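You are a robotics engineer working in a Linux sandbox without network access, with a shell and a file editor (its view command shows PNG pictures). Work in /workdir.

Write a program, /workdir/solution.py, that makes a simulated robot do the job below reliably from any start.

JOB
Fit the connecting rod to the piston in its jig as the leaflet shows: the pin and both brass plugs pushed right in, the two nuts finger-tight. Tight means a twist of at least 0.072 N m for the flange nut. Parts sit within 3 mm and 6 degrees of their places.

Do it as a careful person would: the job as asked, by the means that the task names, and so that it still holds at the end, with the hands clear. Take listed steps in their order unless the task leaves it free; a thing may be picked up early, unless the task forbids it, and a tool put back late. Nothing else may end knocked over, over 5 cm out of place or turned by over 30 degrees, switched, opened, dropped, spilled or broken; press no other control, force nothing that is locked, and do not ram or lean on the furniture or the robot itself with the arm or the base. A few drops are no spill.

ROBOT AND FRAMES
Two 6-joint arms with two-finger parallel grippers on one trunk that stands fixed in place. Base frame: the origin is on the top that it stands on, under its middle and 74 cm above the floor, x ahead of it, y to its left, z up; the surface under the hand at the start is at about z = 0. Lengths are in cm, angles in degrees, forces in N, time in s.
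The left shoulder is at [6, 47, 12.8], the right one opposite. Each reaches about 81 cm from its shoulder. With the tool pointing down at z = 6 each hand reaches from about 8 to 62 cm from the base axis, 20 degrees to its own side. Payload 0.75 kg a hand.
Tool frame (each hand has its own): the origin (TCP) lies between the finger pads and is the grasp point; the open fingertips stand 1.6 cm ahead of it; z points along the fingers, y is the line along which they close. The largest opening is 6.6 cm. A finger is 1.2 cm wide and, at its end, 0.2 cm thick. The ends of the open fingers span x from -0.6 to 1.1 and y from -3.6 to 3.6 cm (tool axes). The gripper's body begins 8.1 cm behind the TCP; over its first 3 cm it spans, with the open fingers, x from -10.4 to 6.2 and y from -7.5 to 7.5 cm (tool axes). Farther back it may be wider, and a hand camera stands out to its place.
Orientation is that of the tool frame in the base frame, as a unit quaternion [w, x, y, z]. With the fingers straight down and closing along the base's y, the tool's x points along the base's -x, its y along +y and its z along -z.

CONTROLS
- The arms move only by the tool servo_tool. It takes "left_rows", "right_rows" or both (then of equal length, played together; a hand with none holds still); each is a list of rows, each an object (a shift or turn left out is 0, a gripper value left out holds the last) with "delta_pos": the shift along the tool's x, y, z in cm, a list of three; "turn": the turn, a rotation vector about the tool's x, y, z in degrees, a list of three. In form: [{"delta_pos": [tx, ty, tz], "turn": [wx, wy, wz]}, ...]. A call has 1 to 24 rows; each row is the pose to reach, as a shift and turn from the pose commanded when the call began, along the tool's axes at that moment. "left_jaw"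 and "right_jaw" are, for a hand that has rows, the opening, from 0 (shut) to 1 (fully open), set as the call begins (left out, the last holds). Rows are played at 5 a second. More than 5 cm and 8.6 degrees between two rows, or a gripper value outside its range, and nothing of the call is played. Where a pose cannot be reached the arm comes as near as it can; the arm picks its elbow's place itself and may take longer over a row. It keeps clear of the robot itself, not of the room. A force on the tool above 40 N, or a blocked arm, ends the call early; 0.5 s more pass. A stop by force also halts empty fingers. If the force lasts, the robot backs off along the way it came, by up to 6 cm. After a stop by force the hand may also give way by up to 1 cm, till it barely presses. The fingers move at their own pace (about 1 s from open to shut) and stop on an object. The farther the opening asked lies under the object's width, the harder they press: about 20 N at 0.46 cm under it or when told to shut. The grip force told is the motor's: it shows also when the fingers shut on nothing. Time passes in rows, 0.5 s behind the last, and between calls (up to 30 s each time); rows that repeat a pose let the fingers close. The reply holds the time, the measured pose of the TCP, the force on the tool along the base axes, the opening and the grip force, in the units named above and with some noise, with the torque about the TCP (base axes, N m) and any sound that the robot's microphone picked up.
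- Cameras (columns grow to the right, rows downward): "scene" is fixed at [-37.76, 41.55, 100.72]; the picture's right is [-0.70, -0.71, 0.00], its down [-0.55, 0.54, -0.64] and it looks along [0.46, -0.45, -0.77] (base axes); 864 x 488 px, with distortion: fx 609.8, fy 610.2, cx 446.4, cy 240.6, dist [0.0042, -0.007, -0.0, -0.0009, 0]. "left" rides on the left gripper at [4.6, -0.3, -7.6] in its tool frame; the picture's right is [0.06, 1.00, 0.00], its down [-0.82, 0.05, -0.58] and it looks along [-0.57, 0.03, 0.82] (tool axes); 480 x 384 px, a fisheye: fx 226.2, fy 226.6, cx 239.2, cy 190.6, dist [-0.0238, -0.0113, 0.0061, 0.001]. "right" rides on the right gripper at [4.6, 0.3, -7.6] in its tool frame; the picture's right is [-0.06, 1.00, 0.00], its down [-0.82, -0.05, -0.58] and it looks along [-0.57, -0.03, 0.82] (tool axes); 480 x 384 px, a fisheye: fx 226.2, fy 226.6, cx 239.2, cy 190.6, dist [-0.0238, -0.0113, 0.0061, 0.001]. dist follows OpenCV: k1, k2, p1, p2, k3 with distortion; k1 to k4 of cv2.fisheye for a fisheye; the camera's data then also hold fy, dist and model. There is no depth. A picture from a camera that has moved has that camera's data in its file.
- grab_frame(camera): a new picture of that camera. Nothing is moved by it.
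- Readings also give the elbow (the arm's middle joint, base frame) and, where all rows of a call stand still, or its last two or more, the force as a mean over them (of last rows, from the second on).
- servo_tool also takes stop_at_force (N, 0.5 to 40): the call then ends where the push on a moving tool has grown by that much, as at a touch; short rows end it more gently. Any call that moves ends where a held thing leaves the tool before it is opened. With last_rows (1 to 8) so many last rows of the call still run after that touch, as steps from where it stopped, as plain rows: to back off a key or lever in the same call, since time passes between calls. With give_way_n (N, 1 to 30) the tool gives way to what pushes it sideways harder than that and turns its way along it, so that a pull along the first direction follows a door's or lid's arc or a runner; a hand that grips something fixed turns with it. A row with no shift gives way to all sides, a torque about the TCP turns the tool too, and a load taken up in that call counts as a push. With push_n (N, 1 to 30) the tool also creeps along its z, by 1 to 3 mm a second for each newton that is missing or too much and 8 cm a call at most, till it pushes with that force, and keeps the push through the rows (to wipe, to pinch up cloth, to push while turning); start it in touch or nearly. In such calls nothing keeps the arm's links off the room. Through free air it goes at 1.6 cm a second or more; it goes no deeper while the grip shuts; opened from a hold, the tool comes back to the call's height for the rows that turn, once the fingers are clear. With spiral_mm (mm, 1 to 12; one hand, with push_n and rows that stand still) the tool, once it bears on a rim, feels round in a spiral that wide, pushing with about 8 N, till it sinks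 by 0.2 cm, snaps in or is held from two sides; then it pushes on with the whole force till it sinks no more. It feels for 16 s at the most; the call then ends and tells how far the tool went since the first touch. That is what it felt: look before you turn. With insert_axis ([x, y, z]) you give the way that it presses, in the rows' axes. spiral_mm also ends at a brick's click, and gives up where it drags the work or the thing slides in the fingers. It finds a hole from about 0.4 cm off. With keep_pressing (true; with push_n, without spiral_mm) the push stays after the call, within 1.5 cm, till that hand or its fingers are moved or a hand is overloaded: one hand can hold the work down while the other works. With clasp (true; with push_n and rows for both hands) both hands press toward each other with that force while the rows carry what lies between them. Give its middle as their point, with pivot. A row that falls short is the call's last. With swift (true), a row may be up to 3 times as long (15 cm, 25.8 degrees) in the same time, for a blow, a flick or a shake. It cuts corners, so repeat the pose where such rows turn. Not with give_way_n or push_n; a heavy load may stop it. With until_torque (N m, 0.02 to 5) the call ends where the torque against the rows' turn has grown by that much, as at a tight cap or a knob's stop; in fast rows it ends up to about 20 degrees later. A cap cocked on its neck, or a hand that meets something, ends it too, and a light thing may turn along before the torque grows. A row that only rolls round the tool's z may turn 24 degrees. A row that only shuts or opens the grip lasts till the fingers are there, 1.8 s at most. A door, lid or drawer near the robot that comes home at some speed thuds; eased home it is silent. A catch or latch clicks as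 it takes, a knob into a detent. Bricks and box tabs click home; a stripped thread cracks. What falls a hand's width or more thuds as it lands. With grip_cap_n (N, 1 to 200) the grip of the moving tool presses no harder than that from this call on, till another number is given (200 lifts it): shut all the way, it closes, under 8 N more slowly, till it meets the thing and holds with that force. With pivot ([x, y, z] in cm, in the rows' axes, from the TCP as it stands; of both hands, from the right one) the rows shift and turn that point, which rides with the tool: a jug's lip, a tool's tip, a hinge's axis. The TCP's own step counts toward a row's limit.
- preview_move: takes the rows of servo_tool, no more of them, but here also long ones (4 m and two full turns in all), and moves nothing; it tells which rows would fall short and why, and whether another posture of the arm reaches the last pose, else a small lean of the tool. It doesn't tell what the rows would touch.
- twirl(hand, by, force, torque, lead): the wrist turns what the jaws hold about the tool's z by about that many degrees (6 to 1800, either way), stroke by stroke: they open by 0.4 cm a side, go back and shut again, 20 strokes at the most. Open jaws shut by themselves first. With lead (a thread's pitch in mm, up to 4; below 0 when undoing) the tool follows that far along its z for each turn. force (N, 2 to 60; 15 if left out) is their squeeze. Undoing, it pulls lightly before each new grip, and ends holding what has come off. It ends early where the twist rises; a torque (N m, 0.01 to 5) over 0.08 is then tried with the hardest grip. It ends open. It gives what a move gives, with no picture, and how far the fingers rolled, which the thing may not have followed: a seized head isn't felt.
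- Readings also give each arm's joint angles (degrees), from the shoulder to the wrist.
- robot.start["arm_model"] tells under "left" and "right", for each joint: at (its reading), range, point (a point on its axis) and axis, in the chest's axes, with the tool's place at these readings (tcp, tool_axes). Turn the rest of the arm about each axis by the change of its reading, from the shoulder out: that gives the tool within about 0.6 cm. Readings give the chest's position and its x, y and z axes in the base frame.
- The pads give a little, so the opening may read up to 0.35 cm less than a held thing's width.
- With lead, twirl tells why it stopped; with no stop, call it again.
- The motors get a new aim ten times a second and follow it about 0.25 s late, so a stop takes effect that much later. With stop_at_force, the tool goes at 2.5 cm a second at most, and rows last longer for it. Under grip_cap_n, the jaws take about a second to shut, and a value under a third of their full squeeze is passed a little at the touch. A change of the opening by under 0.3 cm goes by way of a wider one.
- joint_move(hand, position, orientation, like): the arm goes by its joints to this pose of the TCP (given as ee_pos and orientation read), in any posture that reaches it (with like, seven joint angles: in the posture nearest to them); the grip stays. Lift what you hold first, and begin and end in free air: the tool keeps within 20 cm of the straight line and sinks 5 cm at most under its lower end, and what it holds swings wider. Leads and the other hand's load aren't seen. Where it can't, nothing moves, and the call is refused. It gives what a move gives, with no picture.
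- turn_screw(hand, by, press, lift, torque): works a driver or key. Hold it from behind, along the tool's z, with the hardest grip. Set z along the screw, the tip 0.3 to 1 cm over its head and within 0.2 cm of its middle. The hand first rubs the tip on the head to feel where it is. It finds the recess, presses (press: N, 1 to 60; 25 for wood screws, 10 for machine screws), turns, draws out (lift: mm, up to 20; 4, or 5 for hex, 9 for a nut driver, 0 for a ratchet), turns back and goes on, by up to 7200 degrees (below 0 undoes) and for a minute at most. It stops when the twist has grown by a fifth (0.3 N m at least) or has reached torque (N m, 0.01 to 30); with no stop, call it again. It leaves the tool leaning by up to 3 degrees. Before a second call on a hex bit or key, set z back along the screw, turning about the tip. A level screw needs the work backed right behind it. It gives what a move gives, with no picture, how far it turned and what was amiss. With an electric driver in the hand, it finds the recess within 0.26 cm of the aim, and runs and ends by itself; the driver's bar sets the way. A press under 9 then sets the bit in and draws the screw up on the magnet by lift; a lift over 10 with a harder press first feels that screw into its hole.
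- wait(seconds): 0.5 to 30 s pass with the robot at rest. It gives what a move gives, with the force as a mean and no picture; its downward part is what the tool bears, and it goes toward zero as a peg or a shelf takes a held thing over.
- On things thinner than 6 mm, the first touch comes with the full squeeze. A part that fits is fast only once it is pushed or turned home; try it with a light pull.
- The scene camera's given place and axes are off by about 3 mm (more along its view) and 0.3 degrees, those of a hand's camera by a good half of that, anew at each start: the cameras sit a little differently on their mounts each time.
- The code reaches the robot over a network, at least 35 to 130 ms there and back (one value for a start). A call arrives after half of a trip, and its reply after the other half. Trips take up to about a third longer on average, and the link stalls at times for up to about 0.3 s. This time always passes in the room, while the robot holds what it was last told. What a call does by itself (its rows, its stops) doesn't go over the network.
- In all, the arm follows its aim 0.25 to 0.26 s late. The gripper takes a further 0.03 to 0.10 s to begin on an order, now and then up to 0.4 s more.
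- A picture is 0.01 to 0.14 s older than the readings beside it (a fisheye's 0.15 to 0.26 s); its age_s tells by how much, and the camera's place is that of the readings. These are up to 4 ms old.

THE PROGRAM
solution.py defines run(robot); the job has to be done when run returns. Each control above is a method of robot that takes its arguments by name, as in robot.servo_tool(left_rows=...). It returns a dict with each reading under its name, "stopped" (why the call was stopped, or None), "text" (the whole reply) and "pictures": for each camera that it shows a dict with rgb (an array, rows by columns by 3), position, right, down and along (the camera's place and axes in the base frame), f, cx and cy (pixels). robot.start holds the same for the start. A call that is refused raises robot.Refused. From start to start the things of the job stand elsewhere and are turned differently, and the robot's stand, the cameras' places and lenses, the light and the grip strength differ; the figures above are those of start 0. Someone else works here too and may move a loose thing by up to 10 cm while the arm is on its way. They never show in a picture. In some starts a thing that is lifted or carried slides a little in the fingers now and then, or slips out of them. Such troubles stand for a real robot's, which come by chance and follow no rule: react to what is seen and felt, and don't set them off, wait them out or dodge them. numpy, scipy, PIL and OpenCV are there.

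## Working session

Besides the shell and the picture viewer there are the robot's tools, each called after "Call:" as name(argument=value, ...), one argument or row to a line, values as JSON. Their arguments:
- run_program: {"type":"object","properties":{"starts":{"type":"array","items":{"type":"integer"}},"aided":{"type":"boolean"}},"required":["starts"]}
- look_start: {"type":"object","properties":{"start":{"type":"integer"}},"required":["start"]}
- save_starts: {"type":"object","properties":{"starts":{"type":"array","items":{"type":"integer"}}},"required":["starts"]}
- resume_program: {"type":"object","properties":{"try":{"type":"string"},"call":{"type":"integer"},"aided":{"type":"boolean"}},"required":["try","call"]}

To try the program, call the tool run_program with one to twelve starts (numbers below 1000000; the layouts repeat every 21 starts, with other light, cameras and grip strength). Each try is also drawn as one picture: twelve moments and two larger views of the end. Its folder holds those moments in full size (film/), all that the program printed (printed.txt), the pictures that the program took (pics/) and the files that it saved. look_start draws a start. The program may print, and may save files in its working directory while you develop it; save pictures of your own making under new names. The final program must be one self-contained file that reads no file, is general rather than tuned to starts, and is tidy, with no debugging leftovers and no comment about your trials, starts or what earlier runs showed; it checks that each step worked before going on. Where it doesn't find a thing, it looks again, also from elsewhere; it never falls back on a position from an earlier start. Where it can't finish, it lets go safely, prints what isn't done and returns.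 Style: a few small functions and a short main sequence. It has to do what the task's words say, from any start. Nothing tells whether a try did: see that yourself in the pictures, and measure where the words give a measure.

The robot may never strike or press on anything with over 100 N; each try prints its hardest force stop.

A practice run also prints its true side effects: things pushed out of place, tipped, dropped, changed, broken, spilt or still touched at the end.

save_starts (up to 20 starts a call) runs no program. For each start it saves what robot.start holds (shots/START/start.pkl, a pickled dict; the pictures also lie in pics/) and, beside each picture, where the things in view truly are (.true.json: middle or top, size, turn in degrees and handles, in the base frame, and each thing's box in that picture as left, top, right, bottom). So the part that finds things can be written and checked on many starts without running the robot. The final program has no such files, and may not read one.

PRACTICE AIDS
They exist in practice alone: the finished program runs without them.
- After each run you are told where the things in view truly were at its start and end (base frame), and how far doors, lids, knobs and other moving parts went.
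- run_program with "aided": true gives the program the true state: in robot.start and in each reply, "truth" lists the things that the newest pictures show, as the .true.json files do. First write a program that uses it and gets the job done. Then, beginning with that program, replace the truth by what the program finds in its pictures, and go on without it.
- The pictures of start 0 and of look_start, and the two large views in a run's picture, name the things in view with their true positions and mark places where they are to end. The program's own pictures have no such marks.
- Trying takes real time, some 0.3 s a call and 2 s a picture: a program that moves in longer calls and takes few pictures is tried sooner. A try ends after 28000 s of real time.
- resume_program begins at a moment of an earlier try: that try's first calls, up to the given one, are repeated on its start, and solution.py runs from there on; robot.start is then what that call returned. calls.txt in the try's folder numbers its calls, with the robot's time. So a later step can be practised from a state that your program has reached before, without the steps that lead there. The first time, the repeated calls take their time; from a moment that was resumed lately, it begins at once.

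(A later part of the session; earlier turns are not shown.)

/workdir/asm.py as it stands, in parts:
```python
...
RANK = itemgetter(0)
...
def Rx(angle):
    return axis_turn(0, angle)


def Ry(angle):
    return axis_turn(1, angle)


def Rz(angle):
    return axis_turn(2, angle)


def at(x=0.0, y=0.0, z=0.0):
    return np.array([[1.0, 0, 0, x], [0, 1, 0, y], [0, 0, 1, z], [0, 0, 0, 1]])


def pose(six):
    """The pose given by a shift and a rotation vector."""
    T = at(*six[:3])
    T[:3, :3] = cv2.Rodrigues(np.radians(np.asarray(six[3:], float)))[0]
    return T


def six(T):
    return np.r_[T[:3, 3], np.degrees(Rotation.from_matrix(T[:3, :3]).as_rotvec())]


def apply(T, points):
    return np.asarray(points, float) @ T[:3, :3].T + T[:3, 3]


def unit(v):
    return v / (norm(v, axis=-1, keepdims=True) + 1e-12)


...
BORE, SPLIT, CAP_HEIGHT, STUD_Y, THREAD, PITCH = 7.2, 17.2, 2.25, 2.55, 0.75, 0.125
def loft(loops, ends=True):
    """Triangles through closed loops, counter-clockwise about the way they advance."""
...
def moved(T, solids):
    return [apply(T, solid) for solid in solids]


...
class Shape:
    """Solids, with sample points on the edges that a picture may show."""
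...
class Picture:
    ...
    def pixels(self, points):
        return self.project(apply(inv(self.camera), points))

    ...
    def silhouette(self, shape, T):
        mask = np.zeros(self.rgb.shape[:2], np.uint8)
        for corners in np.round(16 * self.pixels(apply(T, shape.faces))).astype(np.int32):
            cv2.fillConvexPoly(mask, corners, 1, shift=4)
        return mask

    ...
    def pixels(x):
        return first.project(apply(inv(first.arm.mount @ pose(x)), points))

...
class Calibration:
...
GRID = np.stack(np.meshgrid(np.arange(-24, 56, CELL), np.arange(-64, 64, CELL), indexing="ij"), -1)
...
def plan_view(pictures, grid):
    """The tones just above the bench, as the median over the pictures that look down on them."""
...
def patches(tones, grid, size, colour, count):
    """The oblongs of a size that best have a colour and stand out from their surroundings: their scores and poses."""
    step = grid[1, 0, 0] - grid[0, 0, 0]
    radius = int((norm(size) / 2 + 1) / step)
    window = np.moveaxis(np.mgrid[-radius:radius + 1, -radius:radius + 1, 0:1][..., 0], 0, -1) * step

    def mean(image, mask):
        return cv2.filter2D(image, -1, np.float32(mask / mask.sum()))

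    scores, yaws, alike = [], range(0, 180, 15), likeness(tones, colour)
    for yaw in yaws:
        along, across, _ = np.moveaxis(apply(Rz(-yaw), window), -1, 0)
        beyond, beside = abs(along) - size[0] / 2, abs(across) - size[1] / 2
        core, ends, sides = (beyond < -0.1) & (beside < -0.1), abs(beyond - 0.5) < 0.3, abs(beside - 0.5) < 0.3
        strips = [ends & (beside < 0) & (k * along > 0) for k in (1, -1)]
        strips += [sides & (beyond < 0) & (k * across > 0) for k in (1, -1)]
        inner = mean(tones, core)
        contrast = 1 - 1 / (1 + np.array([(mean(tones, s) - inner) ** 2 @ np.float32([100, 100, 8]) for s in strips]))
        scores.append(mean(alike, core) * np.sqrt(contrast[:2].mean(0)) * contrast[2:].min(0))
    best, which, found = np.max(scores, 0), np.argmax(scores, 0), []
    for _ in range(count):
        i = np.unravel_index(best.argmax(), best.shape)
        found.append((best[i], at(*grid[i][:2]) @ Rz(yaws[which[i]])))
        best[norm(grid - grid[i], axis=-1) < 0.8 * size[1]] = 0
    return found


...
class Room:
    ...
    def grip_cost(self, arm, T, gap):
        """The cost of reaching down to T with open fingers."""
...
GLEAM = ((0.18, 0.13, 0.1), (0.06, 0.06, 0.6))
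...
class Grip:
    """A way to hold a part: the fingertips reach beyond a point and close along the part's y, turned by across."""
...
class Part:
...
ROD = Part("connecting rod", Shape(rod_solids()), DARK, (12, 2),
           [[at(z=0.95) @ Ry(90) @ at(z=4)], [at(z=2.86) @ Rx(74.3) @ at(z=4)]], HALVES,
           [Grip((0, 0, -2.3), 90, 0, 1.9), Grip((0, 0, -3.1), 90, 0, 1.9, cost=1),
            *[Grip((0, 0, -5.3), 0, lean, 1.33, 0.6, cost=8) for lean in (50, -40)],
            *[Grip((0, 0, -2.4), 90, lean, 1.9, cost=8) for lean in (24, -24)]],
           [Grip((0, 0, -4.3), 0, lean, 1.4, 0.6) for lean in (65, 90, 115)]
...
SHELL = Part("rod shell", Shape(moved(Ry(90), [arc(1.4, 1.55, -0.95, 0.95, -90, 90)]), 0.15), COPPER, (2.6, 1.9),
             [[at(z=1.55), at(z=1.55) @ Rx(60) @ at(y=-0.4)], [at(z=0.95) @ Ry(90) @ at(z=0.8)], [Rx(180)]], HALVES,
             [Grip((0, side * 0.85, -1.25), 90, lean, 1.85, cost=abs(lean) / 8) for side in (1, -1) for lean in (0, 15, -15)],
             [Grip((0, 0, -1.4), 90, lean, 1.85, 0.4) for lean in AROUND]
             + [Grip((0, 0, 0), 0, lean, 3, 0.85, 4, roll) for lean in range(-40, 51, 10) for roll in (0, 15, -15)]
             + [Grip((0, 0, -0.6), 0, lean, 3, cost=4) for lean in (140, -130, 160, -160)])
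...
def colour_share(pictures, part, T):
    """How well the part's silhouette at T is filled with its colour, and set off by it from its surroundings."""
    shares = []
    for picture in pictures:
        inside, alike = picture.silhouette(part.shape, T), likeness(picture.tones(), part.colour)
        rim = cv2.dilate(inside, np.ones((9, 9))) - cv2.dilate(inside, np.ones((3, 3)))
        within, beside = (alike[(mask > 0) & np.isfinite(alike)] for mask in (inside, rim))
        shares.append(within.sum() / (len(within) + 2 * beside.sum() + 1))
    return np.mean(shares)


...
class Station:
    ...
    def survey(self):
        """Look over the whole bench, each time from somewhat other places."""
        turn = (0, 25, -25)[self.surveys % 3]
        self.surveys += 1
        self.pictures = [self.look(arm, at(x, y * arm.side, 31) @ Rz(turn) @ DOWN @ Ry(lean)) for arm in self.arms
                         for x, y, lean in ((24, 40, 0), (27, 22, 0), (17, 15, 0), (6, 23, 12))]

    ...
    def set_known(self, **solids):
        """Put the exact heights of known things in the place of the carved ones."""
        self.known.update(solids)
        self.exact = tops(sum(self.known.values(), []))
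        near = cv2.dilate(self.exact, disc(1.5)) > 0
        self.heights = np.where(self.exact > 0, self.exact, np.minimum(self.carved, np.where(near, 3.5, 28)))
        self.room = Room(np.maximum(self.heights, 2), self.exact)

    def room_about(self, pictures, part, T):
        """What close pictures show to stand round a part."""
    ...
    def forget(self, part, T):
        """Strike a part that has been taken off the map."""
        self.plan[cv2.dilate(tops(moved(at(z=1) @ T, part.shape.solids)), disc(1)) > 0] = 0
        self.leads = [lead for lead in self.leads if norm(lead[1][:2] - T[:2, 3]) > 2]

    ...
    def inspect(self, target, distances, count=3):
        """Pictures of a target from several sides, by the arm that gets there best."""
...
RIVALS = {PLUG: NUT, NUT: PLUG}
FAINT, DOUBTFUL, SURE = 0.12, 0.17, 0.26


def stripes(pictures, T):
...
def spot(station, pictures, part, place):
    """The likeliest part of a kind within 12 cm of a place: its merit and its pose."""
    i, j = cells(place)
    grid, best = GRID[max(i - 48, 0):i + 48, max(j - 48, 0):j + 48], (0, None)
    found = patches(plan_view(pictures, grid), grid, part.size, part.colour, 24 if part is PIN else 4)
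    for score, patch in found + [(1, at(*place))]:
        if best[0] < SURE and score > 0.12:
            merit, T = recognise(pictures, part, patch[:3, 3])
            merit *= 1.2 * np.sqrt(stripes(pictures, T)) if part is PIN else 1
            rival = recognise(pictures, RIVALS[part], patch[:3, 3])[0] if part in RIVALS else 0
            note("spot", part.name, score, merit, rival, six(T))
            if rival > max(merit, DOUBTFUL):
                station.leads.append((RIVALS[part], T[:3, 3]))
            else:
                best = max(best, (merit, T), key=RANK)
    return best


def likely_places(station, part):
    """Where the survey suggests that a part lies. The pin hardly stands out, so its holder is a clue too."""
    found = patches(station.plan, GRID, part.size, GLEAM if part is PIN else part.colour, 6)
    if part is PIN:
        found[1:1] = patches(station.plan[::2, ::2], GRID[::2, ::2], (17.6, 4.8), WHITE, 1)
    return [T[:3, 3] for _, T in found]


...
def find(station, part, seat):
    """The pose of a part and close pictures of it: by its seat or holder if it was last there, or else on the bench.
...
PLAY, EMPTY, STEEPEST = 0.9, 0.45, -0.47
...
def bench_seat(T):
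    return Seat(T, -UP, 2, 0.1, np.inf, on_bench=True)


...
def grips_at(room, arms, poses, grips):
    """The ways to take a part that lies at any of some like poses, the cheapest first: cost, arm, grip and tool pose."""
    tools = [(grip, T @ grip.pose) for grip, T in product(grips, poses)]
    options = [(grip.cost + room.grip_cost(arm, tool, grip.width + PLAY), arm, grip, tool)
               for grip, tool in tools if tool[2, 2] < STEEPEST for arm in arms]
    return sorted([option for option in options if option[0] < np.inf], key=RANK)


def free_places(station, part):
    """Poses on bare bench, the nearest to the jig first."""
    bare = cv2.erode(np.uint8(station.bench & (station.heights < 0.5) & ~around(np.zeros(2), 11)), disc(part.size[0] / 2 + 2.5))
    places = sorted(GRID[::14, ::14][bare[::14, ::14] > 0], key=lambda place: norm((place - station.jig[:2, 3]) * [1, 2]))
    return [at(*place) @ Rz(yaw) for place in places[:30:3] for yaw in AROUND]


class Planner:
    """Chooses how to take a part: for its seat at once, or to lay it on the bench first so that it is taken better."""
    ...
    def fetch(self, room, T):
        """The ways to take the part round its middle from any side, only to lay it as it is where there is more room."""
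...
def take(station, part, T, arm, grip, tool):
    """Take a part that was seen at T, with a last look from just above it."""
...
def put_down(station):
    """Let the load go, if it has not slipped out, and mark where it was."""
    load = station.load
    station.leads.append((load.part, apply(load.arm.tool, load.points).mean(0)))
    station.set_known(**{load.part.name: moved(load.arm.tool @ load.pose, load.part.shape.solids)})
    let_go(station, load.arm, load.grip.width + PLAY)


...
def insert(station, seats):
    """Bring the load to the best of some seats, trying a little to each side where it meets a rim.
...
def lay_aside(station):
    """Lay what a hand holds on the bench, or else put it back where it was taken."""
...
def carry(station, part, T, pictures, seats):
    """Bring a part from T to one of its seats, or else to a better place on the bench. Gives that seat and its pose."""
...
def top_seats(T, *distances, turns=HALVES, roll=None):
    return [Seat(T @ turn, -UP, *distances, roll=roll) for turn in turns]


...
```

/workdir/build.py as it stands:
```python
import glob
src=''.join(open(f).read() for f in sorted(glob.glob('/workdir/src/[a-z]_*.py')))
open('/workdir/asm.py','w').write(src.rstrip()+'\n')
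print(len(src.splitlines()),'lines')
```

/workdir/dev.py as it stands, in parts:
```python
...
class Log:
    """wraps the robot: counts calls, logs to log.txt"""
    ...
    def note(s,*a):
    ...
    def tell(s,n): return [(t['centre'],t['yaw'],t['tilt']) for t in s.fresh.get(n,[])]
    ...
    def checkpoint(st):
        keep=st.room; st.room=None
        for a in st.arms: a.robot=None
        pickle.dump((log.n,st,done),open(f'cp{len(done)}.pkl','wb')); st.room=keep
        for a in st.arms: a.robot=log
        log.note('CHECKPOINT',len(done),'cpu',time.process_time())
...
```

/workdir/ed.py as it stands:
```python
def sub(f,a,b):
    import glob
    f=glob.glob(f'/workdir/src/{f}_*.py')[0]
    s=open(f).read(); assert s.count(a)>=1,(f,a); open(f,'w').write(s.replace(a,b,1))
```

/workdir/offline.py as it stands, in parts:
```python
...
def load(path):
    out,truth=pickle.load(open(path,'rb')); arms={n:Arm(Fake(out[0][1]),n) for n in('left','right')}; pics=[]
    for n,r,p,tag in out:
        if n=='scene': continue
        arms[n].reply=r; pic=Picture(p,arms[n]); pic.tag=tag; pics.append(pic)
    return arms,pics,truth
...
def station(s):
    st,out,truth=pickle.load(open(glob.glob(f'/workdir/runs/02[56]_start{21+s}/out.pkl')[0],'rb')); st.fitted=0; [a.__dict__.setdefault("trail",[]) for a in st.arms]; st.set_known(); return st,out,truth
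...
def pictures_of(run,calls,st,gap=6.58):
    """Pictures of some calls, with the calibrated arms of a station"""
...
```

```bash
cd /workdir; cp -r src tmp/src_040; cat > p7.py <<'EOF'
from ed import sub
sub('c','''        for corners in np.round(16 * self.pixels(apply(T, shape.faces))).astype(np.int32):
            cv2.fillConvexPoly(mask, corners, 1, shift=4)
''','''        for corners in np.round(16 * self.pixels(apply(T, shape.faces))).astype(np.int32):
            if cv2.contourArea(corners, True) < 0:
                cv2.fillConvexPoly(mask, corners, 1, shift=4)
''')
sub('g','''GLEAM = ((0.18, 0.13, 0.1), (0.06, 0.06, 0.6))''','''GLEAM, RUDDY = ((0.18, 0.13, 0.1), (0.06, 0.06, 0.6)), ((0.35, -0.05, -0.2), (0.2, 0.2, 1))''')
sub('g','''MANDREL = Part(''','''SHELL_BACK = Shape(moved(Ry(90), [loft([apply(Rz(a), [(1.55, 0, 0.95), (1.55, 0, -0.95)]) for a in range(-90, 91, 15)], False)]))
MANDREL = Part(''')
EOF
python - <<'EOF'
import numpy as np
from asm import *
S=SHELL.shape.faces
c=S.mean(1); n=unit(np.cross(S[:,1]-S[:,0],S[:,2]-S[:,0]))
r=np.hypot(c[:,1],c[:,2])
print(np.round(r[:16],2), np.round((n[:16,1:]*c[:16,1:]).sum(1),2))
EOF
```

```text
[1.39 1.39 1.39 1.39 1.39 1.39 1.39 1.39 1.39 1.39 1.39 1.39 1.39 1.39
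 1.39 1.39] [-1.39 -1.39 -1.39 -1.39 -1.39 -1.39 -1.39 -1.39 -1.39 -1.39 -1.39 -1.39
 -1.39 -1.39 -1.39 -1.39]
```

```bash
cd /workdir; cat > p7.py <<'EOF'
from ed import sub
sub('c','''        for corners in np.round(16 * self.pixels(apply(T, shape.faces))).astype(np.int32):
            cv2.fillConvexPoly(mask, corners, 1, shift=4)
''','''        for corners in np.round(16 * self.pixels(apply(T, shape.faces))).astype(np.int32):
            if cv2.contourArea(corners, True) < 0:
                cv2.fillConvexPoly(mask, corners, 1, shift=4)
''')
sub('g','''GLEAM = ((0.18, 0.13, 0.1), (0.06, 0.06, 0.6))''','''GLEAM, RUDDY = ((0.18, 0.13, 0.1), (0.06, 0.06, 0.6)), ((0.35, -0.05, -0.2), (0.2, 0.2, 1))''')
sub('g','''MANDREL = Part(''','''SHELL_BACK = Shape([SHELL.shape.faces[norm(SHELL.shape.faces.mean(1)[:, 1:], axis=1) > 1.52]])
MANDREL = Part(''')
sub('g','''    """How well the part's silhouette at T is filled with its colour, and set off by it from its surroundings."""''',
'''    """How well the part's silhouette at T is filled with its colour, and set off by it from its surroundings.

    The shell's back is a mirror, so its colour tells nothing.
    """''')
sub('g','''        rim = cv2.dilate(inside, np.ones((9, 9)))''','''        if part is SHELL:
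            back = picture.silhouette(SHELL_BACK, T) > 0
            alike[back] = 0.35 * (1 - alike[back])
        rim = cv2.dilate(inside, np.ones((9, 9)))''')
sub('f','< 0.8 * size[1]] = 0','< 0.8 * max(size[1], 1.4)] = 0')
sub('i','''FAINT, DOUBTFUL, SURE = 0.12, 0.17, 0.26

''','''GUISES = {SHELL: [((2, 1), RUDDY), ((2.8, 1.9), GLEAM)]}      # the patches of a shell on its edge and of one upside down
FAINT, DOUBTFUL, SURE = 0.12, 0.17, 0.26


def clues(plan, grid, part, colour, count):
    """The patches that may be a part in any of its lays: their scores and poses."""
    guises = [(part.size, colour), *GUISES.get(part, [])]
    return [patch for rank in zip(*[patches(plan, grid, *guise, count) for guise in guises]) for patch in rank]

''')
sub('i','patches(plan_view(pictures, grid), grid, part.size, part.colour, 24','clues(plan_view(pictures, grid), grid, part, part.colour, 24')
sub('i','patches(station.plan, GRID, part.size, GLEAM if','clues(station.plan, GRID, part, GLEAM if')
EOF
python p7.py && python build.py; cat > t_84.py <<'EOF'
from t_hand import *
import asm
asm.note=print
run='040_start84'; st=checkpoint(run,4)
pics=pictures_of(run,[412,414,416],st); p=pics[0]
T=at(10,4,3)@Ry(30)
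m=p.silhouette(SHELL.shape,T); full=np.zeros_like(m)
for c in np.round(16*p.pixels(apply(T,SHELL.shape.faces))).astype(np.int32): cv2.fillConvexPoly(full,c,1,shift=4)
print(m.sum(),full.sum(),p.silhouette(SHELL_BACK,T).sum(),p.silhouette(SHELL_BACK,T@Rx(180)).sum())
t=time.time(); print(spot(st,pics,SHELL,np.array([14.4,2.2,27]))[0],time.time()-t)
for calls,place in(([419,422,425],(18.25,-36.5,0)),([445,447,449],(18.25,-36.5,0)),([389,391,393],(17,7.5,0))):
    t=time.time(); print(spot(st,pictures_of(run,calls,st),SHELL,np.array(place))[0],time.time()-t)
EOF
python t_84.py
```

```text
1681 lines
462 462 37 407
spot rod shell 0.5597611 0.2568850773865615 0 [  9.35   5.01   0.89 -92.14  51.39  92.09]
spot rod shell 0.40244302 0.13610416063696454 0 [  1.52  -4.06  -0.34 164.12 -56.63 -22.22]
spot rod shell 0.4396752 0.2579366276587906 0 [  9.35   5.     0.88 -92.06  51.43  92.01]
spot rod shell 0.39070413 0.15604216909833726 0 [  21.26   -5.49   -0.27    6.42 -157.55   62.07]
spot rod shell 0.38072175 0.1441925760892534 0 [ 12.98  -7.67  -0.59 -10.9  179.67  -0.04]
spot rod shell 0.35818556 0.12072413469232553 0 [ 23.47  -7.35  -0.52  16.77 179.18   0.  ]
spot rod shell 0.35036778 0.1821301510387682 0 [  12.59   -4.66    0.12  -78.48 -161.98   -0.01]
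spot rod shell 0.35798848 0.1780989315408673 0 [  17.25   14.61    1.94 -131.45  105.09   -9.55]
spot rod shell 1 0.14814949311606643 0 [  12.97    0.63   -0.24  115.26 -118.    -22.07]
0.2579366276587906 13.360054969787598
spot rod shell 0.15051985 0.19406724503651396 0 [ 17.34 -34.87   1.65   8.62 179.65   0.1 ]
spot rod shell 0.4155799 0.1935949405407862 0 [ 17.34 -34.87   1.65   8.89 179.63   0.1 ]
spot rod shell 0.30487412 0.2385393974676599 0 [  9.85 -37.27   0.19 106.24 107.16  34.92]
spot rod shell 0.1464793 0.17996721373852342 0 [ 17.43 -34.86   1.62   9.46 176.08   3.16]
spot rod shell 0.39449054 0.1933129428767756 0 [ 17.34 -34.87   1.65   8.97 179.63   0.1 ]
spot rod shell 0.2759277 0.17296954704867087 0 [  10.14  -36.97   -0.28    1.6  -179.93   -0.02]
spot rod shell 0.37633443 0.11734210842859331 0 [ 20.28 -43.84   1.15  59.34   9.38  16.18]
spot rod shell 0.26115087 0.1798193116810343 0 [   9.99  -32.97   -0.09 -159.65    1.28    8.36]
spot rod shell 0.36053434 0.17721995160725257 0 [  16.4   -34.8     1.74 -179.81    6.75    0.24]
spot rod shell 0.2584327 0.14995039313701075 0 [  19.62  -34.79    1.54 -164.7    -0.23  -12.94]
spot rod shell 1 0.17730803498551384 0 [ 17.44 -34.88   1.64   8.84 175.68   1.16]
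0.2385393974676599 14.855684280395508
spot rod shell 0.14632791 0.19863561277147315 0 [  16.73  -34.8     1.51   -3.28 -179.82   -0.01]
spot rod shell 0.3961731 0.18184414787444497 0 [  16.64  -34.84    1.47   -3.68 -175.6    12.13]
spot rod shell 0.33279324 0.22230149256880857 0 [   8.21  -37.3     0.89 -126.15 -128.34   -0.07]
spot rod shell 0.12283804 0.20246493278296412 0 [  16.73  -34.79    1.55 -179.94    3.59    0.23]
spot rod shell 0.37721312 0.18479592683543436 0 [  16.86  -34.75    1.34 -162.03    5.06   -4.49]
spot rod shell 0.30773348 0.20715080359183957 0 [   9.81  -36.68    0.42   -9.61 -147.84  -53.08]
spot rod shell 0.35291806 0.16889853986884087 0 [ 16.93 -35.19   0.58 122.49 101.42  42.54]
spot rod shell 0.25934455 0.22180653940663475 0 [   8.21  -37.3     0.89 -126.07 -128.42   -0.06]
spot rod shell 0.3518885 0.13683513710154802 0 [ 20.79 -43.84   0.88 -53.49 158.34 -44.82]
spot rod shell 0.24776055 0.19175873294824242 0 [   9.97  -36.64    0.02 -179.13    0.16   16.17]
spot rod shell 1 0.16889853986884087 0 [ 16.93 -35.19   0.58 122.49 101.42  42.54]
0.22230149256880857 11.333273649215698
spot rod shell 0.6728352 0.4535952272063941 0 [ 17.17   7.4    1.66  -0.06  -0.06 -55.05]
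0.4535952272063941 1.4054937362670898
```

```bash
cd /workdir; python - <<'EOF'
from ed import sub
sub('g','''            back = picture.silhouette(SHELL_BACK, T) > 0
            alike[back] = 0.35 * (1 - alike[back])
''','''            alike[picture.silhouette(SHELL_BACK, T) > 0] = np.nan
''')
EOF
python build.py; python t_84.py | cut -c1-120
cat > solution.py <<'EOF'
import sys; sys.path.insert(0,'/workdir')
from dev import *
def run(robot):
    log=Log(robot,410); n,st,done=pickle.load(open('/workdir/runs/040_start84/cp4.pkl','rb')); st.set_known(); log.station=st
    for a in st.arms: a.robot=log; a.reply=robot.start; a.sent=a.reading; a.trail=[]
    st.busy=st.arms[0]; st.load=None; st.set_known(**{ROD.name: moved(st.jig@at(z=SPLIT),ROD.shape.solids)})
    st.forget(SHELL,at(17.2,7.4,1.6)); st.leads=[(SHELL,np.array([14.4,2.2,27]))]
    try:
        seats=top_seats(st.jig@at(z=SPLIT),2.2,.5)
        for k in range(3):
            T,pictures=find(st,SHELL,seats[0]); room=st.room_about(pictures,SHELL,T); best=(np.inf,)
            places=free_places(st,SHELL)
            for cost,arm,grip,tool in grips_at(room,st.arms,T@SHELL.turns,SHELL.spare+SHELL.grips)[:40]:
                ss=[bench_seat(p@Rx(180)@t) for p in places[::2] for t in SHELL.turns if (Rx(180)@t@grip.pose)[2,2]<STEEPEST]
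                if ss:
                    c,s=min([(st.room.grip_cost(arm,at(z=.1)@s.pose@grip.pose,grip.width+PLAY),s) for s in ss],key=RANK)
                    best=min(best,(cost+c,arm,grip,tool,[s]),key=RANK)
            log.note('flip',best[0])
            if best[0]<100:
                take(st,SHELL,T,*best[1:4]); seat,T=insert(st,best[4]); put_down(st); break
            carry(st,SHELL,T,pictures,seats); put_down(st)
        log.note('at',six(T))
        st.inspect(T[:3,3],(17,22,28)); log.note(log.tell('rod shell'))
        st.inspect(T[:3,3]+[3,4,0],(17,22,28)); st.survey(); log.note('END')
    except BaseException: log.note('CRASH',traceback.format_exc()); raise
EOF
```

```text
1680 lines
462 462 37 407
spot rod shell 0.5597611 0.22042854367787962 0 [  9.35   5.01   0.89 -92.14  51.39  92.09]
spot rod shell 0.40244302 0.014597293173255012 0 [  1.64  -3.35   0.56 -87.38  88.59 117.57]
spot rod shell 0.4396752 0.22120085081498553 0 [  9.35   5.     0.88 -92.06  51.43  92.01]
spot rod shell 0.39070413 0.038879755678185975 0 [ 19.92  -4.5    1.79  41.87 -53.89 -93.6 ]
spot rod shell 0.38072175 0.023449993799797352 0 [  12.19   -8.79    0.72  123.24    8.25 -123.29]
spot rod shell 0.35818556 0.02206522803318758 0 [ 22.94  -6.15   1.44  58.13   5.61 -28.31]
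spot rod shell 0.35036778 0.035471443915038536 0 [  12.59   -4.66    0.12  -78.48 -161.98   -0.01]
spot rod shell 0.35798848 0.03086914383433445 0 [  17.55   14.96    1.76   13.31  -82.03 -141.39]
spot rod shell 1 0.033699967812277784 0 [  15.51    0.2     1.76    5.84    6.21 -176.32]
0.22120085081498553 8.525111198425293
spot rod shell 0.15051985 0.09798793686839974 0 [ 17.43 -34.86   1.63   9.17 176.07   2.47]
spot rod shell 0.4155799 0.0953423519257617 0 [ 17.43 -34.85   1.63   9.22 175.96   4.46]
spot rod shell 0.30487412 0.029777861612654766 0 [  9.57 -37.26   1.12  -0.04  -0.   -89.49]
spot rod shell 0.1464793 0.070251673167437 0 [ 16.78 -34.39   2.85   0.06  -0.04  77.84]
spot rod shell 0.39449054 0.09919717772152928 0 [ 17.43 -34.85   1.63   9.35 175.93   4.25]
spot rod shell 0.2759277 0.026959592517921082 0 [ 10.16 -36.84   2.46  -0.02   0.09  -2.01]
spot rod shell 0.37633443 0.03775392721573445 0 [ 19.45 -43.11   1.42  50.56 -55.73 -40.7 ]
spot rod shell 0.26115087 0.028373544576611506 0 [ 10.11 -33.03  -0.21 180.    -0.87  -0.39]
spot rod shell 0.36053434 0.08164020070750992 0 [  16.4   -34.8     1.74 -179.81    6.75    0.24]
spot rod shell 0.2584327 0.07716469619627205 0 [ 18.62 -35.04   1.47 155.17   3.01 -33.44]
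spot rod shell 1 0.06843410233862626 0 [ 16.85 -35.45   3.17  -0.47  -2.02  86.28]
0.09919717772152928 10.093086957931519
spot rod shell 0.14632791 0.10066853886776922 0 [ 16.38 -34.91   1.85   0.03  -0.05  -3.79]
spot rod shell 0.3961731 0.10760353075731864 0 [ 16.57 -34.45   1.06  59.71  -4.51  -7.91]
spot rod shell 0.33279324 0.02838949244579434 0 [  8.   -37.19   1.17 -13.2   -9.28  88.57]
spot rod shell 0.12283804 0.10142234419478977 0 [ 16.38 -34.91   1.86   0.04  -0.05  -3.69]
spot rod shell 0.37721312 0.11333049879807378 0 [ 16.36 -34.87   1.83  59.81  -4.97  -8.57]
spot rod shell 0.30773348 0.0333258417887304 0 [ 10.4  -37.29   2.33  46.99  46.75  81.11]
spot rod shell 0.35291806 0.06918393938661159 0 [  16.91  -35.47    0.48 -136.1  -117.74   -0.08]
spot rod shell 0.25934455 0.023696069415203334 0 [  8.5  -37.34   3.8  -18.47 -20.23  88.3 ]
spot rod shell 0.3518885 0.032266099585340255 0 [ 20.75 -43.94   0.87  95.87  31.35  18.61]
spot rod shell 0.24776055 0.023073361298690725 0 [  9.61 -36.77   0.59  27.31   9.51 -94.14]
spot rod shell 1 0.06918393938661159 0 [  16.91  -35.47    0.48 -136.1  -117.74   -0.08]
0.11333049879807378 10.151816844940186
spot rod shell 0.6728352 0.462646044306194 0 [ 17.17   7.4    1.66  -0.06  -0.06 -55.05]
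0.462646044306194 1.409679651260376
```

Call:
resume_program(
  try="040_start84",
  call=410,
  aided=true,
)

```text
start 84: the program ran to its end; ended at 1312 s after 271 calls; force stops 0; side effects: pn piston was pushed out of place; picture: runs/041_start84/film.png
truly, at the start (base frame, cm): connecting rod middle [30.3, 6.0, 9.0], turned -74.0 degrees; gudgeon pin middle [2.8, 20.1, 0.8], turned -11.0 degrees; pin plug middle [9.9, 5.4, 0.7], turned 93.0 degrees; pin plug middle [11.6, 32.6, 0.7], turned 94.0 degrees; rod shell middle [17.4, 7.5, 0.8], turned 124.0 degrees; setting mandrel middle [17.0, -35.0, 1.7], turned -5.0 degrees; rod cap middle [13.5, -19.4, 1.1], turned -42.0 degrees; flange nut middle [2.8, -18.1, 0.5], turned 156.0 degrees; flange nut middle [20.1, -43.5, 0.5], turned -81.0 degrees; leaflet middle [41.9, -36.0, 13.3], turned -82.0 degrees; mandrel holder middle [22.1, -32.6, 1.1], turned -72.0 degrees; blue bench bin middle [59.0, 42.0, 3.8], turned -87.0 degrees; nut holder middle [9.0, -34.0, 0.9], turned -90.0 degrees; piston middle [16.0, -5.0, 7.1], turned -90.0 degrees; pin holder middle [15.6, 21.7, 1.1], turned -73.0 degrees
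truly, at the end (base frame, cm): connecting rod middle [15.9, -5.5, 14.1], turned -89.0 degrees; pin plug middle [15.4, -3.3, 5.8], turned -36.0 degrees; pin plug middle [15.7, -8.5, 8.6], turned -87.0 degrees; rod shell middle [16.1, -4.8, 17.2], turned 91.0 degrees; setting mandrel middle [17.0, -35.0, 1.7], turned -5.0 degrees; rod cap middle [13.5, -19.4, 1.1], turned -42.0 degrees; flange nut middle [2.8, -18.1, 0.5], turned 156.0 degrees; flange nut middle [20.1, -43.5, 0.5], turned -81.0 degrees; piston middle [15.6, -6.8, 8.2], turned -87.0 degrees; nut holder middle [9.0, -34.0, 0.9], turned -90.0 degrees; mandrel holder middle [22.1, -32.6, 1.1], turned -72.0 degrees; pin holder middle [15.6, 21.7, 1.1], turned -73.0 degrees; leaflet middle [41.9, -36.0, 13.3], turned -82.0 degrees
```

```bash
cd /workdir; grep -vE "advance|settle|route|views" runs/041_start84/log.txt | cut -c1-220
```

```text
[410 0s] look for rod shell [14.4  2.2 27. ]
[416 877s] spot rod shell 0.58 0.23 0 [  9.4    5.01   0.89 -91.67  51.73  91.65]
[416 877s] spot rod shell 0.42 0.03 0 [18.66 -5.    0.77 57.68 20.19 34.68]
[416 877s] spot rod shell 0.51 0.23 0 [  9.4    5.     0.88 -91.65  51.74  91.67]
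[416 877s] spot rod shell 0.37 0.03 0 [  19.75   -4.65    1.76  119.5    15.48 -119.4 ]
[416 877s] spot rod shell 0.39 0.03 0 [  11.29   -8.44    1.44 -114.95   22.78  114.94]
[416 877s] spot rod shell 0.32 0.03 0 [17.43 14.57  1.12 10.78 -3.68 18.93]
[416 877s] spot rod shell 0.38 0.03 0 [ 12.56  -4.56   0.26  81.11 160.68   0.  ]
[416 877s] spot rod shell 0.31 0.03 0 [ 17.8   14.7    3.34  31.52  44.47 100.67]
[416 877s] spot rod shell 1 0.03 0 [  13.22    0.48    0.93  100.62   41.85 -100.71]
[416 877s] look for rod shell [9.4  5.   0.88]
[423 906s] spot rod shell 0.24 0.31 0 [  9.38   4.96   0.95 -91.46  52.03  91.22]
[423 906s] flip 315.81
[423 906s] choose rod shell 39.48 ('left', 21, False, array([46.  ,  2.5 ,  1.55,  0.  ,  0.  , 90.  ]))
[426 917s] last look rod shell 0.26 [ 0.22 -0.53  0.01] [0.48 0.27 0.31] TRUE [([10.0, 4.4, 0.9], 114.0, 90)]
[448 943s] gripped rod shell 2.98 [ 0.15  0.11 -0.    0.23  0.39  0.05]
[450 944s] in hand rod shell 2.98 1.15 0.48 [-0.06 -0.09 -0.59] TRUE [([10.0, 4.6, 5.5], 120.0, 89)]
[454 955s] in hand rod shell 3.02 1.15 0.63 [ 0.1  -0.13  1.9 ] TRUE [([45.6, 2.8, 3.8], -90.0, 2)]
[461 966s] inserted rod shell 0.04 (0, 0) [ 0.11 -0.07 -1.11] [ 0.04 -0.09  0.14] TRUE [([46.2, 2.5, 0.9], -90.0, 1)]
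[463 969s] look for rod shell [46.05  2.48  0.83]
[469 984s] spot rod shell 0.66 0.46 0 [46.    2.55  1.71 -0.    0.07 89.02]
[469 984s] flip inf
[469 984s] choose rod shell 3.31 ('left', 4, False, False)
[471 989s] last look rod shell 0.46 [ 0.02  0.01 -0.  ] [ 0.   -0.06  0.45] TRUE [([46.2, 2.5, 0.8], -90.0, 0)]
[482 1008s] gripped rod shell 1.8 [-0.11 -0.14 -0.12  0.25 -0.35  0.25]
[484 1009s] in hand rod shell 1.8 1.15 0.54 [-0.1   0.06 -0.63] TRUE [([46.2, 3.0, 4.2], -90.0, 2)]
[487 1015s] in hand rod shell 1.8 1.15 0.6 [-0.04  0.06 -0.43] TRUE [([15.4, -4.8, 19.6], -90.0, 1)]
[487 1015s] jig offset 0.65 [-0.02 -0.02  0.05] ERR [ 0.11  0.02 -0.03]
[497 1032s] inserted rod shell 0.94 (0, 0) [-0.03 -0.62  0.24] [-0.09  0.    1.44] TRUE [([15.9, -4.9, 17.9], -89.0, 2)]
[500 1035s] in hand rod shell 1.8 1.15 0.63 [-0.02  0.03 -0.14] TRUE [([15.6, -4.5, 20.3], -90.0, 1)]
[500 1035s] jig offset 0.65 [-0.01 -0.02  0.05] ERR [ 0.12  0.03 -0.06]
[513 1054s] inserted rod shell 0.3 (0.1, 0) [-0.11 -0.38 -0.38] [-0.17  0.26  0.8 ] TRUE [([16.2, -4.9, 17.3], -89.0, 2)]
[516 1057s] in hand rod shell 1.8 1.15 0.64 [-0.01  0.02 -0.19] TRUE [([15.6, -4.5, 20.3], -90.0, 1)]
[516 1057s] jig offset 0.66 [ 0.   -0.01  0.02] ERR [ 0.14  0.03 -0.01]
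[526 1074s] inserted rod shell 1.01 (-0.1, 0) [-0.01 -0.63  0.34] [-0.07  0.03  1.51] TRUE [([15.8, -4.9, 18.0], -90.0, 2)]
[529 1077s] in hand rod shell 1.8 1.15 0.64 [-0.01  0.01 -0.08] TRUE [([15.7, -4.5, 20.3], -90.0, 1)]
[529 1077s] jig offset 0.65 [ 0.   -0.03  0.02] ERR [ 0.06  0.01 -0.03]
[538 1091s] inserted rod shell 0.93 (0, 0.1) [-0.03 -0.63  0.27] [-0.1   0.03  1.43] TRUE [([15.9, -4.8, 17.9], -90.0, 2)]
[541 1094s] in hand rod shell 1.8 1.15 0.64 [0.   0.   0.06] TRUE [([15.5, -4.5, 20.4], -90.0, 1)]
[541 1094s] jig offset 0.65 [-0.01 -0.04  0.03] ERR [ 0.14  0.02 -0.08]
[550 1108s] inserted rod shell 0.99 (0, -0.1) [-0.01 -0.63  0.33] [-0.06  0.04  1.48] TRUE [([15.9, -5.1, 18.0], -90.0, 2)]
[553 1110s] in hand rod shell 1.8 1.15 0.64 [-0.01  0.01 -0.09] TRUE [([15.6, -4.5, 20.5], -90.0, 1)]
[553 1110s] jig offset 0.65 [ 0.04 -0.03  0.01] ERR [ 0.15  0.01 -0.07]
[561 1123s] inserted rod shell 0.99 (0, 0) [-0.01 -0.69  0.34] [-0.06 -0.01  1.49] TRUE [([15.9, -5.0, 17.9], -90.0, 2)]
[564 1126s] in hand rod shell 1.8 1.15 0.63 [-0.01  0.01 -0.  ] TRUE [([15.6, -4.7, 20.4], -90.0, 1)]
[564 1126s] jig offset 0.66 [ 0.02 -0.03  0.03] ERR [ 0.13  0.05 -0.11]
[580 1151s] inserted rod shell 0.29 (0.2, 0) [ 0.   -0.58 -0.35] [-0.05  0.11  0.78] TRUE [([16.2, -5.0, 17.2], -90.0, 3)]
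[586 1161s] examine rod shell 0.51 [ 0.09  0.04  0.06 -5.1   1.97 -1.11] TRUE [([16.0, -4.9, 16.5], -90.0, 6)]
[586 1161s] flip inf
[586 1161s] choose rod shell 0.27 ('right', 3, False, False)
[589 1173s] last look rod shell 0.36 [-0.04  0.   -0.  ] [-0.03 -0.15  0.69] TRUE [([16.0, -4.9, 16.5], -90.0, 6)]
[599 1187s] gripped rod shell 1.92 [-0.05  0.09 -0.16 -0.09  0.07 -0.05]
[601 1189s] in hand rod shell 1.89 1.15 0.41 [0.03 0.02 0.37] TRUE [([16.0, -5.2, 20.9], -91.0, 6)]
[605 1198s] in hand rod shell 1.74 1 0.46 [-0.02  0.94  1.52] TRUE [([16.1, -4.7, 17.7], 90.0, 3)]
[605 1198s] jig offset 0.5 [-0.16  0.01  0.01] ERR [-0.04 -1.92 -0.03]
[611 1208s] inserted rod shell 0.68 (0, 0) [ 0.22 -0.42  0.75] [0.23 0.03 1.18] TRUE [([16.0, -4.8, 17.7], 91.0, 1)]
[614 1211s] in hand rod shell 1.78 1.15 0.4 [ 0.02 -0.01 -1.47] TRUE [([16.2, -5.1, 19.0], 91.0, 2)]
[614 1211s] jig offset 0.48 [-0.16  0.02 -0.02] ERR [-0.01 -1.15 -0.  ]
[621 1224s] inserted rod shell 0.71 (0.1, 0) [ 0.2  -0.53  0.75] [ 0.19 -0.11  1.21] TRUE [([16.0, -4.8, 17.6], 91.0, 1)]
[624 1227s] in hand rod shell 1.78 1.15 0.43 [ 0.01 -0.03 -0.91] TRUE [([16.3, -5.2, 19.0], 91.0, 2)]
[624 1227s] jig offset 0.44 [-0.16  0.01  0.01] ERR [-0.03 -1.18 -0.04]
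[629 1235s] inserted rod shell 0.62 (-0.1, 0) [ 0.17 -0.49  0.63] [ 0.16 -0.09  1.12] TRUE [([16.2, -4.8, 17.6], 91.0, 0)]
[632 1238s] in hand rod shell 1.78 1.15 0.5 [-0.01  0.01 -0.14] TRUE [([16.3, -5.1, 19.0], 90.0, 1)]
[632 1238s] jig offset 0.48 [-0.14  0.05 -0.01] ERR [-0.48 -1.92 -0.01]
[638 1248s] inserted rod shell 0.58 (0, 0.1) [ 0.15 -0.53  0.6 ] [ 0.13 -0.12  1.07] TRUE [([16.1, -4.9, 17.5], 90.0, 1)]
[641 1250s] in hand rod shell 1.78 1.15 0.53 [-0.02  0.02 -0.88] TRUE [([16.3, -5.3, 18.9], 90.0, 1)]
[641 1250s] jig offset 0.46 [-0.12  0.03  0.02] ERR [-0.46 -1.77 -0.06]
[648 1262s] inserted rod shell 0.24 (0, -0.1) [ 0.14 -0.47  0.28] [ 0.11 -0.04  0.74] TRUE [([16.1, -4.8, 17.4], 90.0, 5)]
[650 1265s] at [15.73 -4.88 17.26 -5.54 -2.46 88.95]
[656 1274s] [([16.1, -4.8, 17.2], 91.0, 13)]
[681 1312s] END
```

View /workdir/runs/041_start84/film.png

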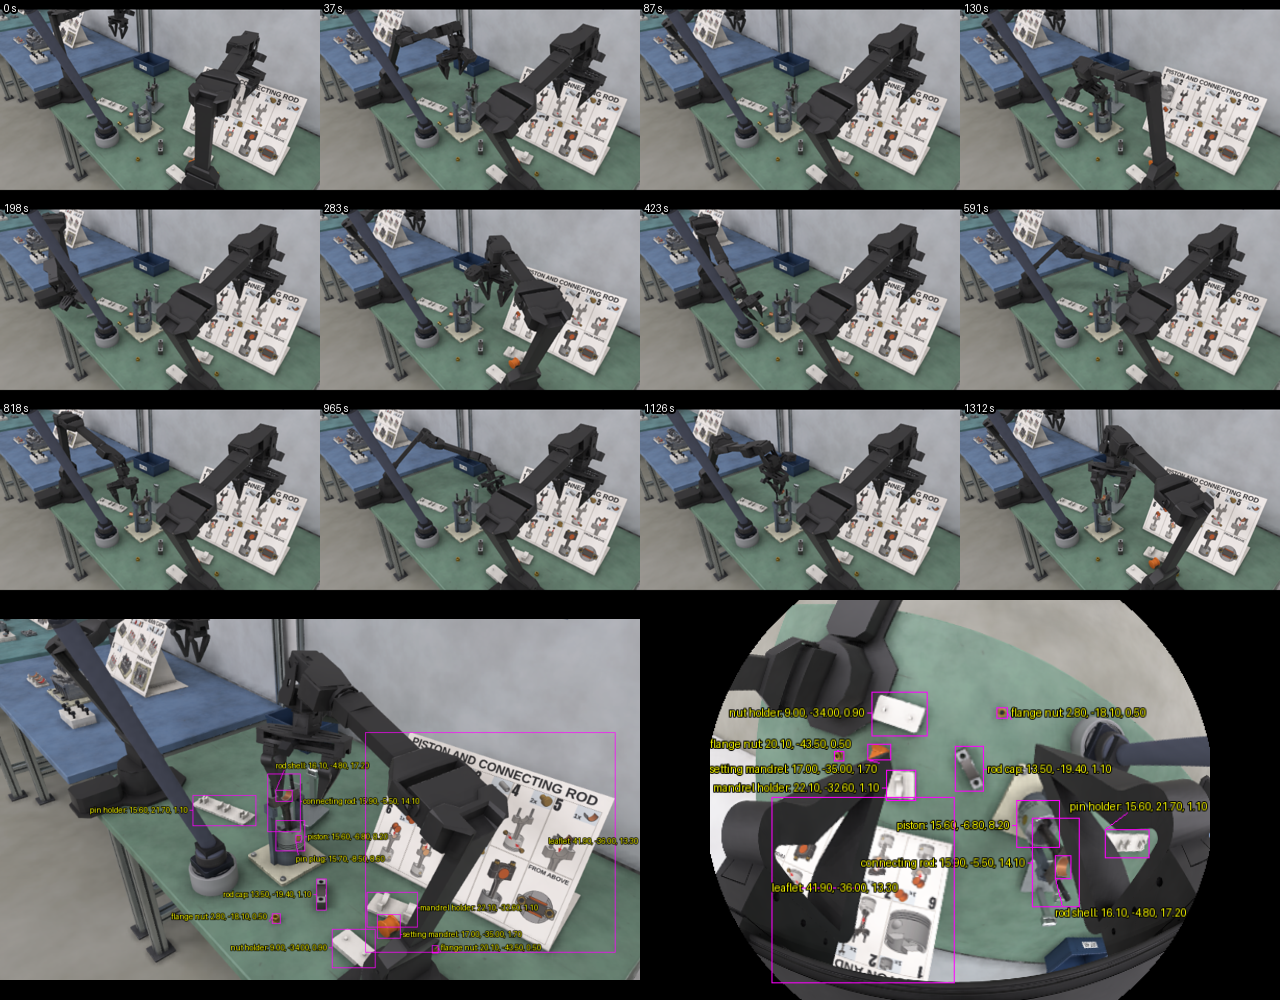

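```bash
cd /workdir; grep -hE "TROUBLE" runs/03[89]_*/log.txt runs/040_*/log.txt | sed -E 's/^\[[0-9]+ [0-9]+s\] //; s/row [0-9]+/row N/; s/(left|right) (arm|hand)/X/g' | cut -c1-110 | sort | uniq -c | sort -rn; for f in runs/03[89]_*/log.txt runs/040_*/log.txt; do echo -n "$(grep -c 'inserted rod shell' $f) "; done; echo; grep -h "examine rod shell" runs/03[89]_*/log.txt runs/040_*/log.txt | cut -c1-100; grep -h "gripped rod shell" runs/03[89]_*/log.txt runs/040_*/log.txt | awk '{printf $6" "}'; grep CHECKPOINT runs/040_start84/log.txt
```

```text
     13 TROUBLE rod shell the rod shell is out of reach
      8 TROUBLE plug the X was stopped: stopped in row N (X): the held thing left the tool; the commanded pose is now 
      7 TROUBLE plug the plug was not gripped well
      4 TROUBLE nut the X finds no free way
      3 TROUBLE rod shell the X was stopped: stopped in row N (X): the held thing left the tool; the commanded pose is
      3 TROUBLE rod shell the X was stopped: out of reach
      3 TROUBLE rod cap the rod cap is no longer there
      3 TROUBLE plug the X was stopped: out of reach
      3 TROUBLE plug the X rests on something
      3 TROUBLE pin the pin was not gripped well
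      3 TROUBLE nut the nut was not gripped well
      3 TROUBLE nut the X was stopped: stopped in row N (X): the held thing left the tool; the commanded pose is now t
      3 TROUBLE mandrel the mandrel was not gripped well
      2 TROUBLE rod cap the X was stopped: stopped in row N (X): the held thing left the tool; the commanded pose is n
      2 TROUBLE plug the plug is not held so that it can be fitted
      2 TROUBLE plug the X finds no free way
      2 TROUBLE pin the pin is no longer there
      2 TROUBLE pin the X was stopped: stopped in row N (X): the held thing left the tool; the commanded pose is now t
      1 TROUBLE rod shell the rod shell is not seen well in the fingers
      1 TROUBLE rod shell the rod shell is no longer there
      1 TROUBLE rod shell the rod shell does not sit right
      1 TROUBLE rod shell the X rests on something
      1 TROUBLE rod cap the rod cap has slipped out
      1 TROUBLE rod cap the X was stopped: out of reach
      1 TROUBLE plug the plug has not stayed in the bore
      1 TROUBLE pin the pin does not go in
      1 TROUBLE pin the X was stopped: stopped in row N (X): the force on the tool passed its limit at 42 N (the readi
      1 TROUBLE pin the X was stopped: out of reach
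      1 TROUBLE nut the nut is no longer there
      1 TROUBLE nut the nut has slipped out
      1 TROUBLE nut the nut has not stayed on its stud
      1 TROUBLE mandrel the X was stopped: stopped in row N (X): the held thing left the tool; the commanded pose is n
0 2 0 1 1 1 1 2 1 3 1 1 2 1 2 1 3 2 1 1 3 2 1 1 1 0 7 1 0 2 
[363 721s] examine rod shell 0.37 [-0.02  0.03 -0.04 -2.13 -2.32 -0.82] TRUE [([14.1, -10.0, 16.4], 
[460 1018s] examine rod shell 0.35 [ 0.05  0.04  0.35 -2.65 -1.62  1.3 ] TRUE [([15.9, 0.2, 16.5], -
[407 797s] examine rod shell 0.35 [ 0.13  0.01  0.22 -6.79  2.32  0.92] TRUE [([16.0, 0.2, 16.4], -9
[342 702s] examine rod shell 0.39 [ 0.07  0.02  0.02 -1.69  1.38 -0.22] TRUE [([16.0, 0.0, 16.4], -9
[476 896s] examine rod shell 0.42 [-0.02 -0.01  0.11  1.07 -1.32  0.79] TRUE [([19.0, -5.0, 16.4], -
[375 718s] examine rod shell 0.38 [ 0.06 -0.03 -0.11 -4.58  0.71  0.42] TRUE [([16.1, 0.1, 16.5], 90
[375 704s] examine rod shell 0.39 [ 0.05  0.03  0.06 -3.7   0.38 -0.21] TRUE [([14.1, -10.0, 16.4], 
[471 973s] examine rod shell 0.46 [-0.13  0.01  0.15 -4.84 -0.91 -0.68] TRUE [([15.9, -4.9, 16.4], 9
[392 760s] examine rod shell 0.45 [ 0.05 -0.05  0.02  0.59  1.26  0.87] TRUE [([16.0, 5.0, 16.4], 90
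[587 1375s] examine rod shell 0.38 [ 0.01 -0.01  0.17 -6.55  0.23 -0.24] TRUE [([19.0, -5.0, 16.4], 
[490 1025s] examine rod shell 0.42 [ 0.01 -0.02 -0.   -4.88  0.68 -0.52] TRUE [([16.1, 0.0, 16.4], -
[382 684s] examine rod shell 0.34 [ 0.07 -0.13  0.13 -6.76  0.5  -0.58] TRUE [([14.1, 0.0, 16.5], -9
[388 747s] examine rod shell 0.41 [ 0.09  0.07  0.11 -3.25 -0.1  -1.08] TRUE [([14.0, -9.9, 16.4], 9
[499 960s] examine rod shell 0.38 [ -0.16   0.04   0.1  -10.36  -0.78   1.24] TRUE [([16.0, -0.2, 16
[338 698s] examine rod shell 0.33 [  0.01  -0.24  -0.07 -16.6    0.56  -0.65] TRUE [([10.9, 5.0, 16.
[344 713s] examine rod shell 0.33 [  0.03   0.35   0.05 -14.21   1.11  -1.35] TRUE [([10.9, 5.0, 16.
[525 1016s] examine rod shell 0.42 [ -0.11   0.09   0.11 -12.82  -0.02  -0.01] TRUE [([16.1, 0.0, 16
[426 843s] examine rod shell 0.38 [-0.15  0.03 -0.08 -4.14 -1.92 -0.18] TRUE [([16.0, -0.1, 16.4], 9
[444 870s] examine rod shell 0.33 [  0.06  -0.12   0.14 -10.9    0.28  -0.98] TRUE [([10.8, 5.0, 16.
[414 834s] examine rod shell 0.39 [ 0.03 -0.07  0.05 -8.46  0.38  0.72] TRUE [([10.8, 5.0, 16.5], 90
[373 771s] examine rod shell 0.43 [-0.01  0.05  0.2  -9.6  -0.29 -0.82] TRUE [([14.1, -10.0, 16.5], 
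[396 877s] examine rod shell 0.43 [-0.06  0.02  0.18 -8.92  3.15  0.22] TRUE [([14.1, -10.1, 16.5], 
[535 1103s] examine rod shell 0.48 [-0.06  0.12  0.12 -9.62 -0.22 -0.12] TRUE [([16.1, 0.0, 16.4], -
[333 649s] examine rod shell 0.39 [ 0.08  0.05 -0.02 -1.98  0.71  0.09] TRUE [([16.0, 0.1, 16.4], -9
[461 849s] examine rod shell 0.36 [-0.21  0.01  0.17  0.81 -1.23  0.7 ] TRUE [([16.0, -0.1, 16.4], -
[457 929s] examine rod shell 0.38 [-0.04  0.    0.12 -0.72 -0.94  0.68] TRUE [([16.0, 0.0, 16.4], -9
[763 1493s] examine rod shell 0.44 [-0.09  0.13  0.15 -4.48 -2.04  0.24] TRUE [([16.1, 0.0, 16.5], -
2.94 1.85 1.82 1.81 1.78 1.8 1.79 2.99 1.8 1.81 1.81 1.81 1.82 2.91 1.8 1.81 2.92 1.8 1.83 1.78 1.88 2.89 1.81 1.8 1.83 1.83 1.78 1.83 1.38 1.81 1.82 1.8 1.81 1.78 1.83 2.93 1.8 [35 55s] CHECKPOINT 0 cpu 19.67
[89 163s] CHECKPOINT 1 cpu 27.24
[143 267s] CHECKPOINT 2 cpu 45.19
[244 484s] CHECKPOINT 3 cpu 89.27
[369 768s] CHECKPOINT 4 cpu 149.43
```

```bash
cd /workdir; cat > solution.py <<'EOF'
import sys; sys.path.insert(0,'/workdir')
from dev import *
def run(robot):
    log=Log(robot,35); n,st,done=pickle.load(open('/workdir/runs/040_start84/cp0.pkl','rb')); st.set_known(); log.station=st
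    for a in st.arms: a.robot=log
    try:
        seats=top_seats(st.jig@at(z=SPLIT),2.2,.5)
        for k in range(3):
          try:
            T,pictures=find(st,SHELL,seats[0]); room=st.room_about(pictures,SHELL,T); best=(np.inf,)
            places=free_places(st,SHELL)
            grips=[Grip((0,0,-1.3),90,lean,1.85,0.2) for lean in(55,-55,60,-60,50,-50)]
            for cost,arm,grip,tool in grips_at(room,st.arms,T@SHELL.turns,grips)[:40]:
                ss=[bench_seat(p@at(z=1.55)@Rx(r)) for p in places[::2] for r in(112,-112,120,-120) if (Rx(r)@grip.pose)[2,2]<STEEPEST]
                if ss:
                    c,s=min([(st.room.grip_cost(arm,at(z=.1)@s.pose@grip.pose,grip.width+PLAY),s) for s in ss],key=RANK)
                    best=min(best,(cost+c,arm,grip,tool,[s]),key=RANK)
            log.note('flip',best[0])
            if best[0]<100:
                take(st,SHELL,T,*best[1:4]); seat,T=insert(st,best[4]); put_down(st); break
            c,arm,grip,tool,goals=Planner(st,SHELL,seats).fetch(room,T)[0]
            take(st,SHELL,T,arm,grip,tool); insert(st,goals[-60:]); put_down(st)
          except Trouble as t:
            log.note('TROUBLE',t)
            if st.load: lay_aside(st)
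        log.note('at',six(T))
        st.inspect(T[:3,3],(17,22,28)); log.note('A',log.tell('rod shell'))
        st.inspect(T[:3,3]+[3,4,0],(17,22,28)); log.note('B'); st.survey(); log.note('END')
    except BaseException: log.note('CRASH',traceback.format_exc()); raise
EOF
```

```text
(no output)
```

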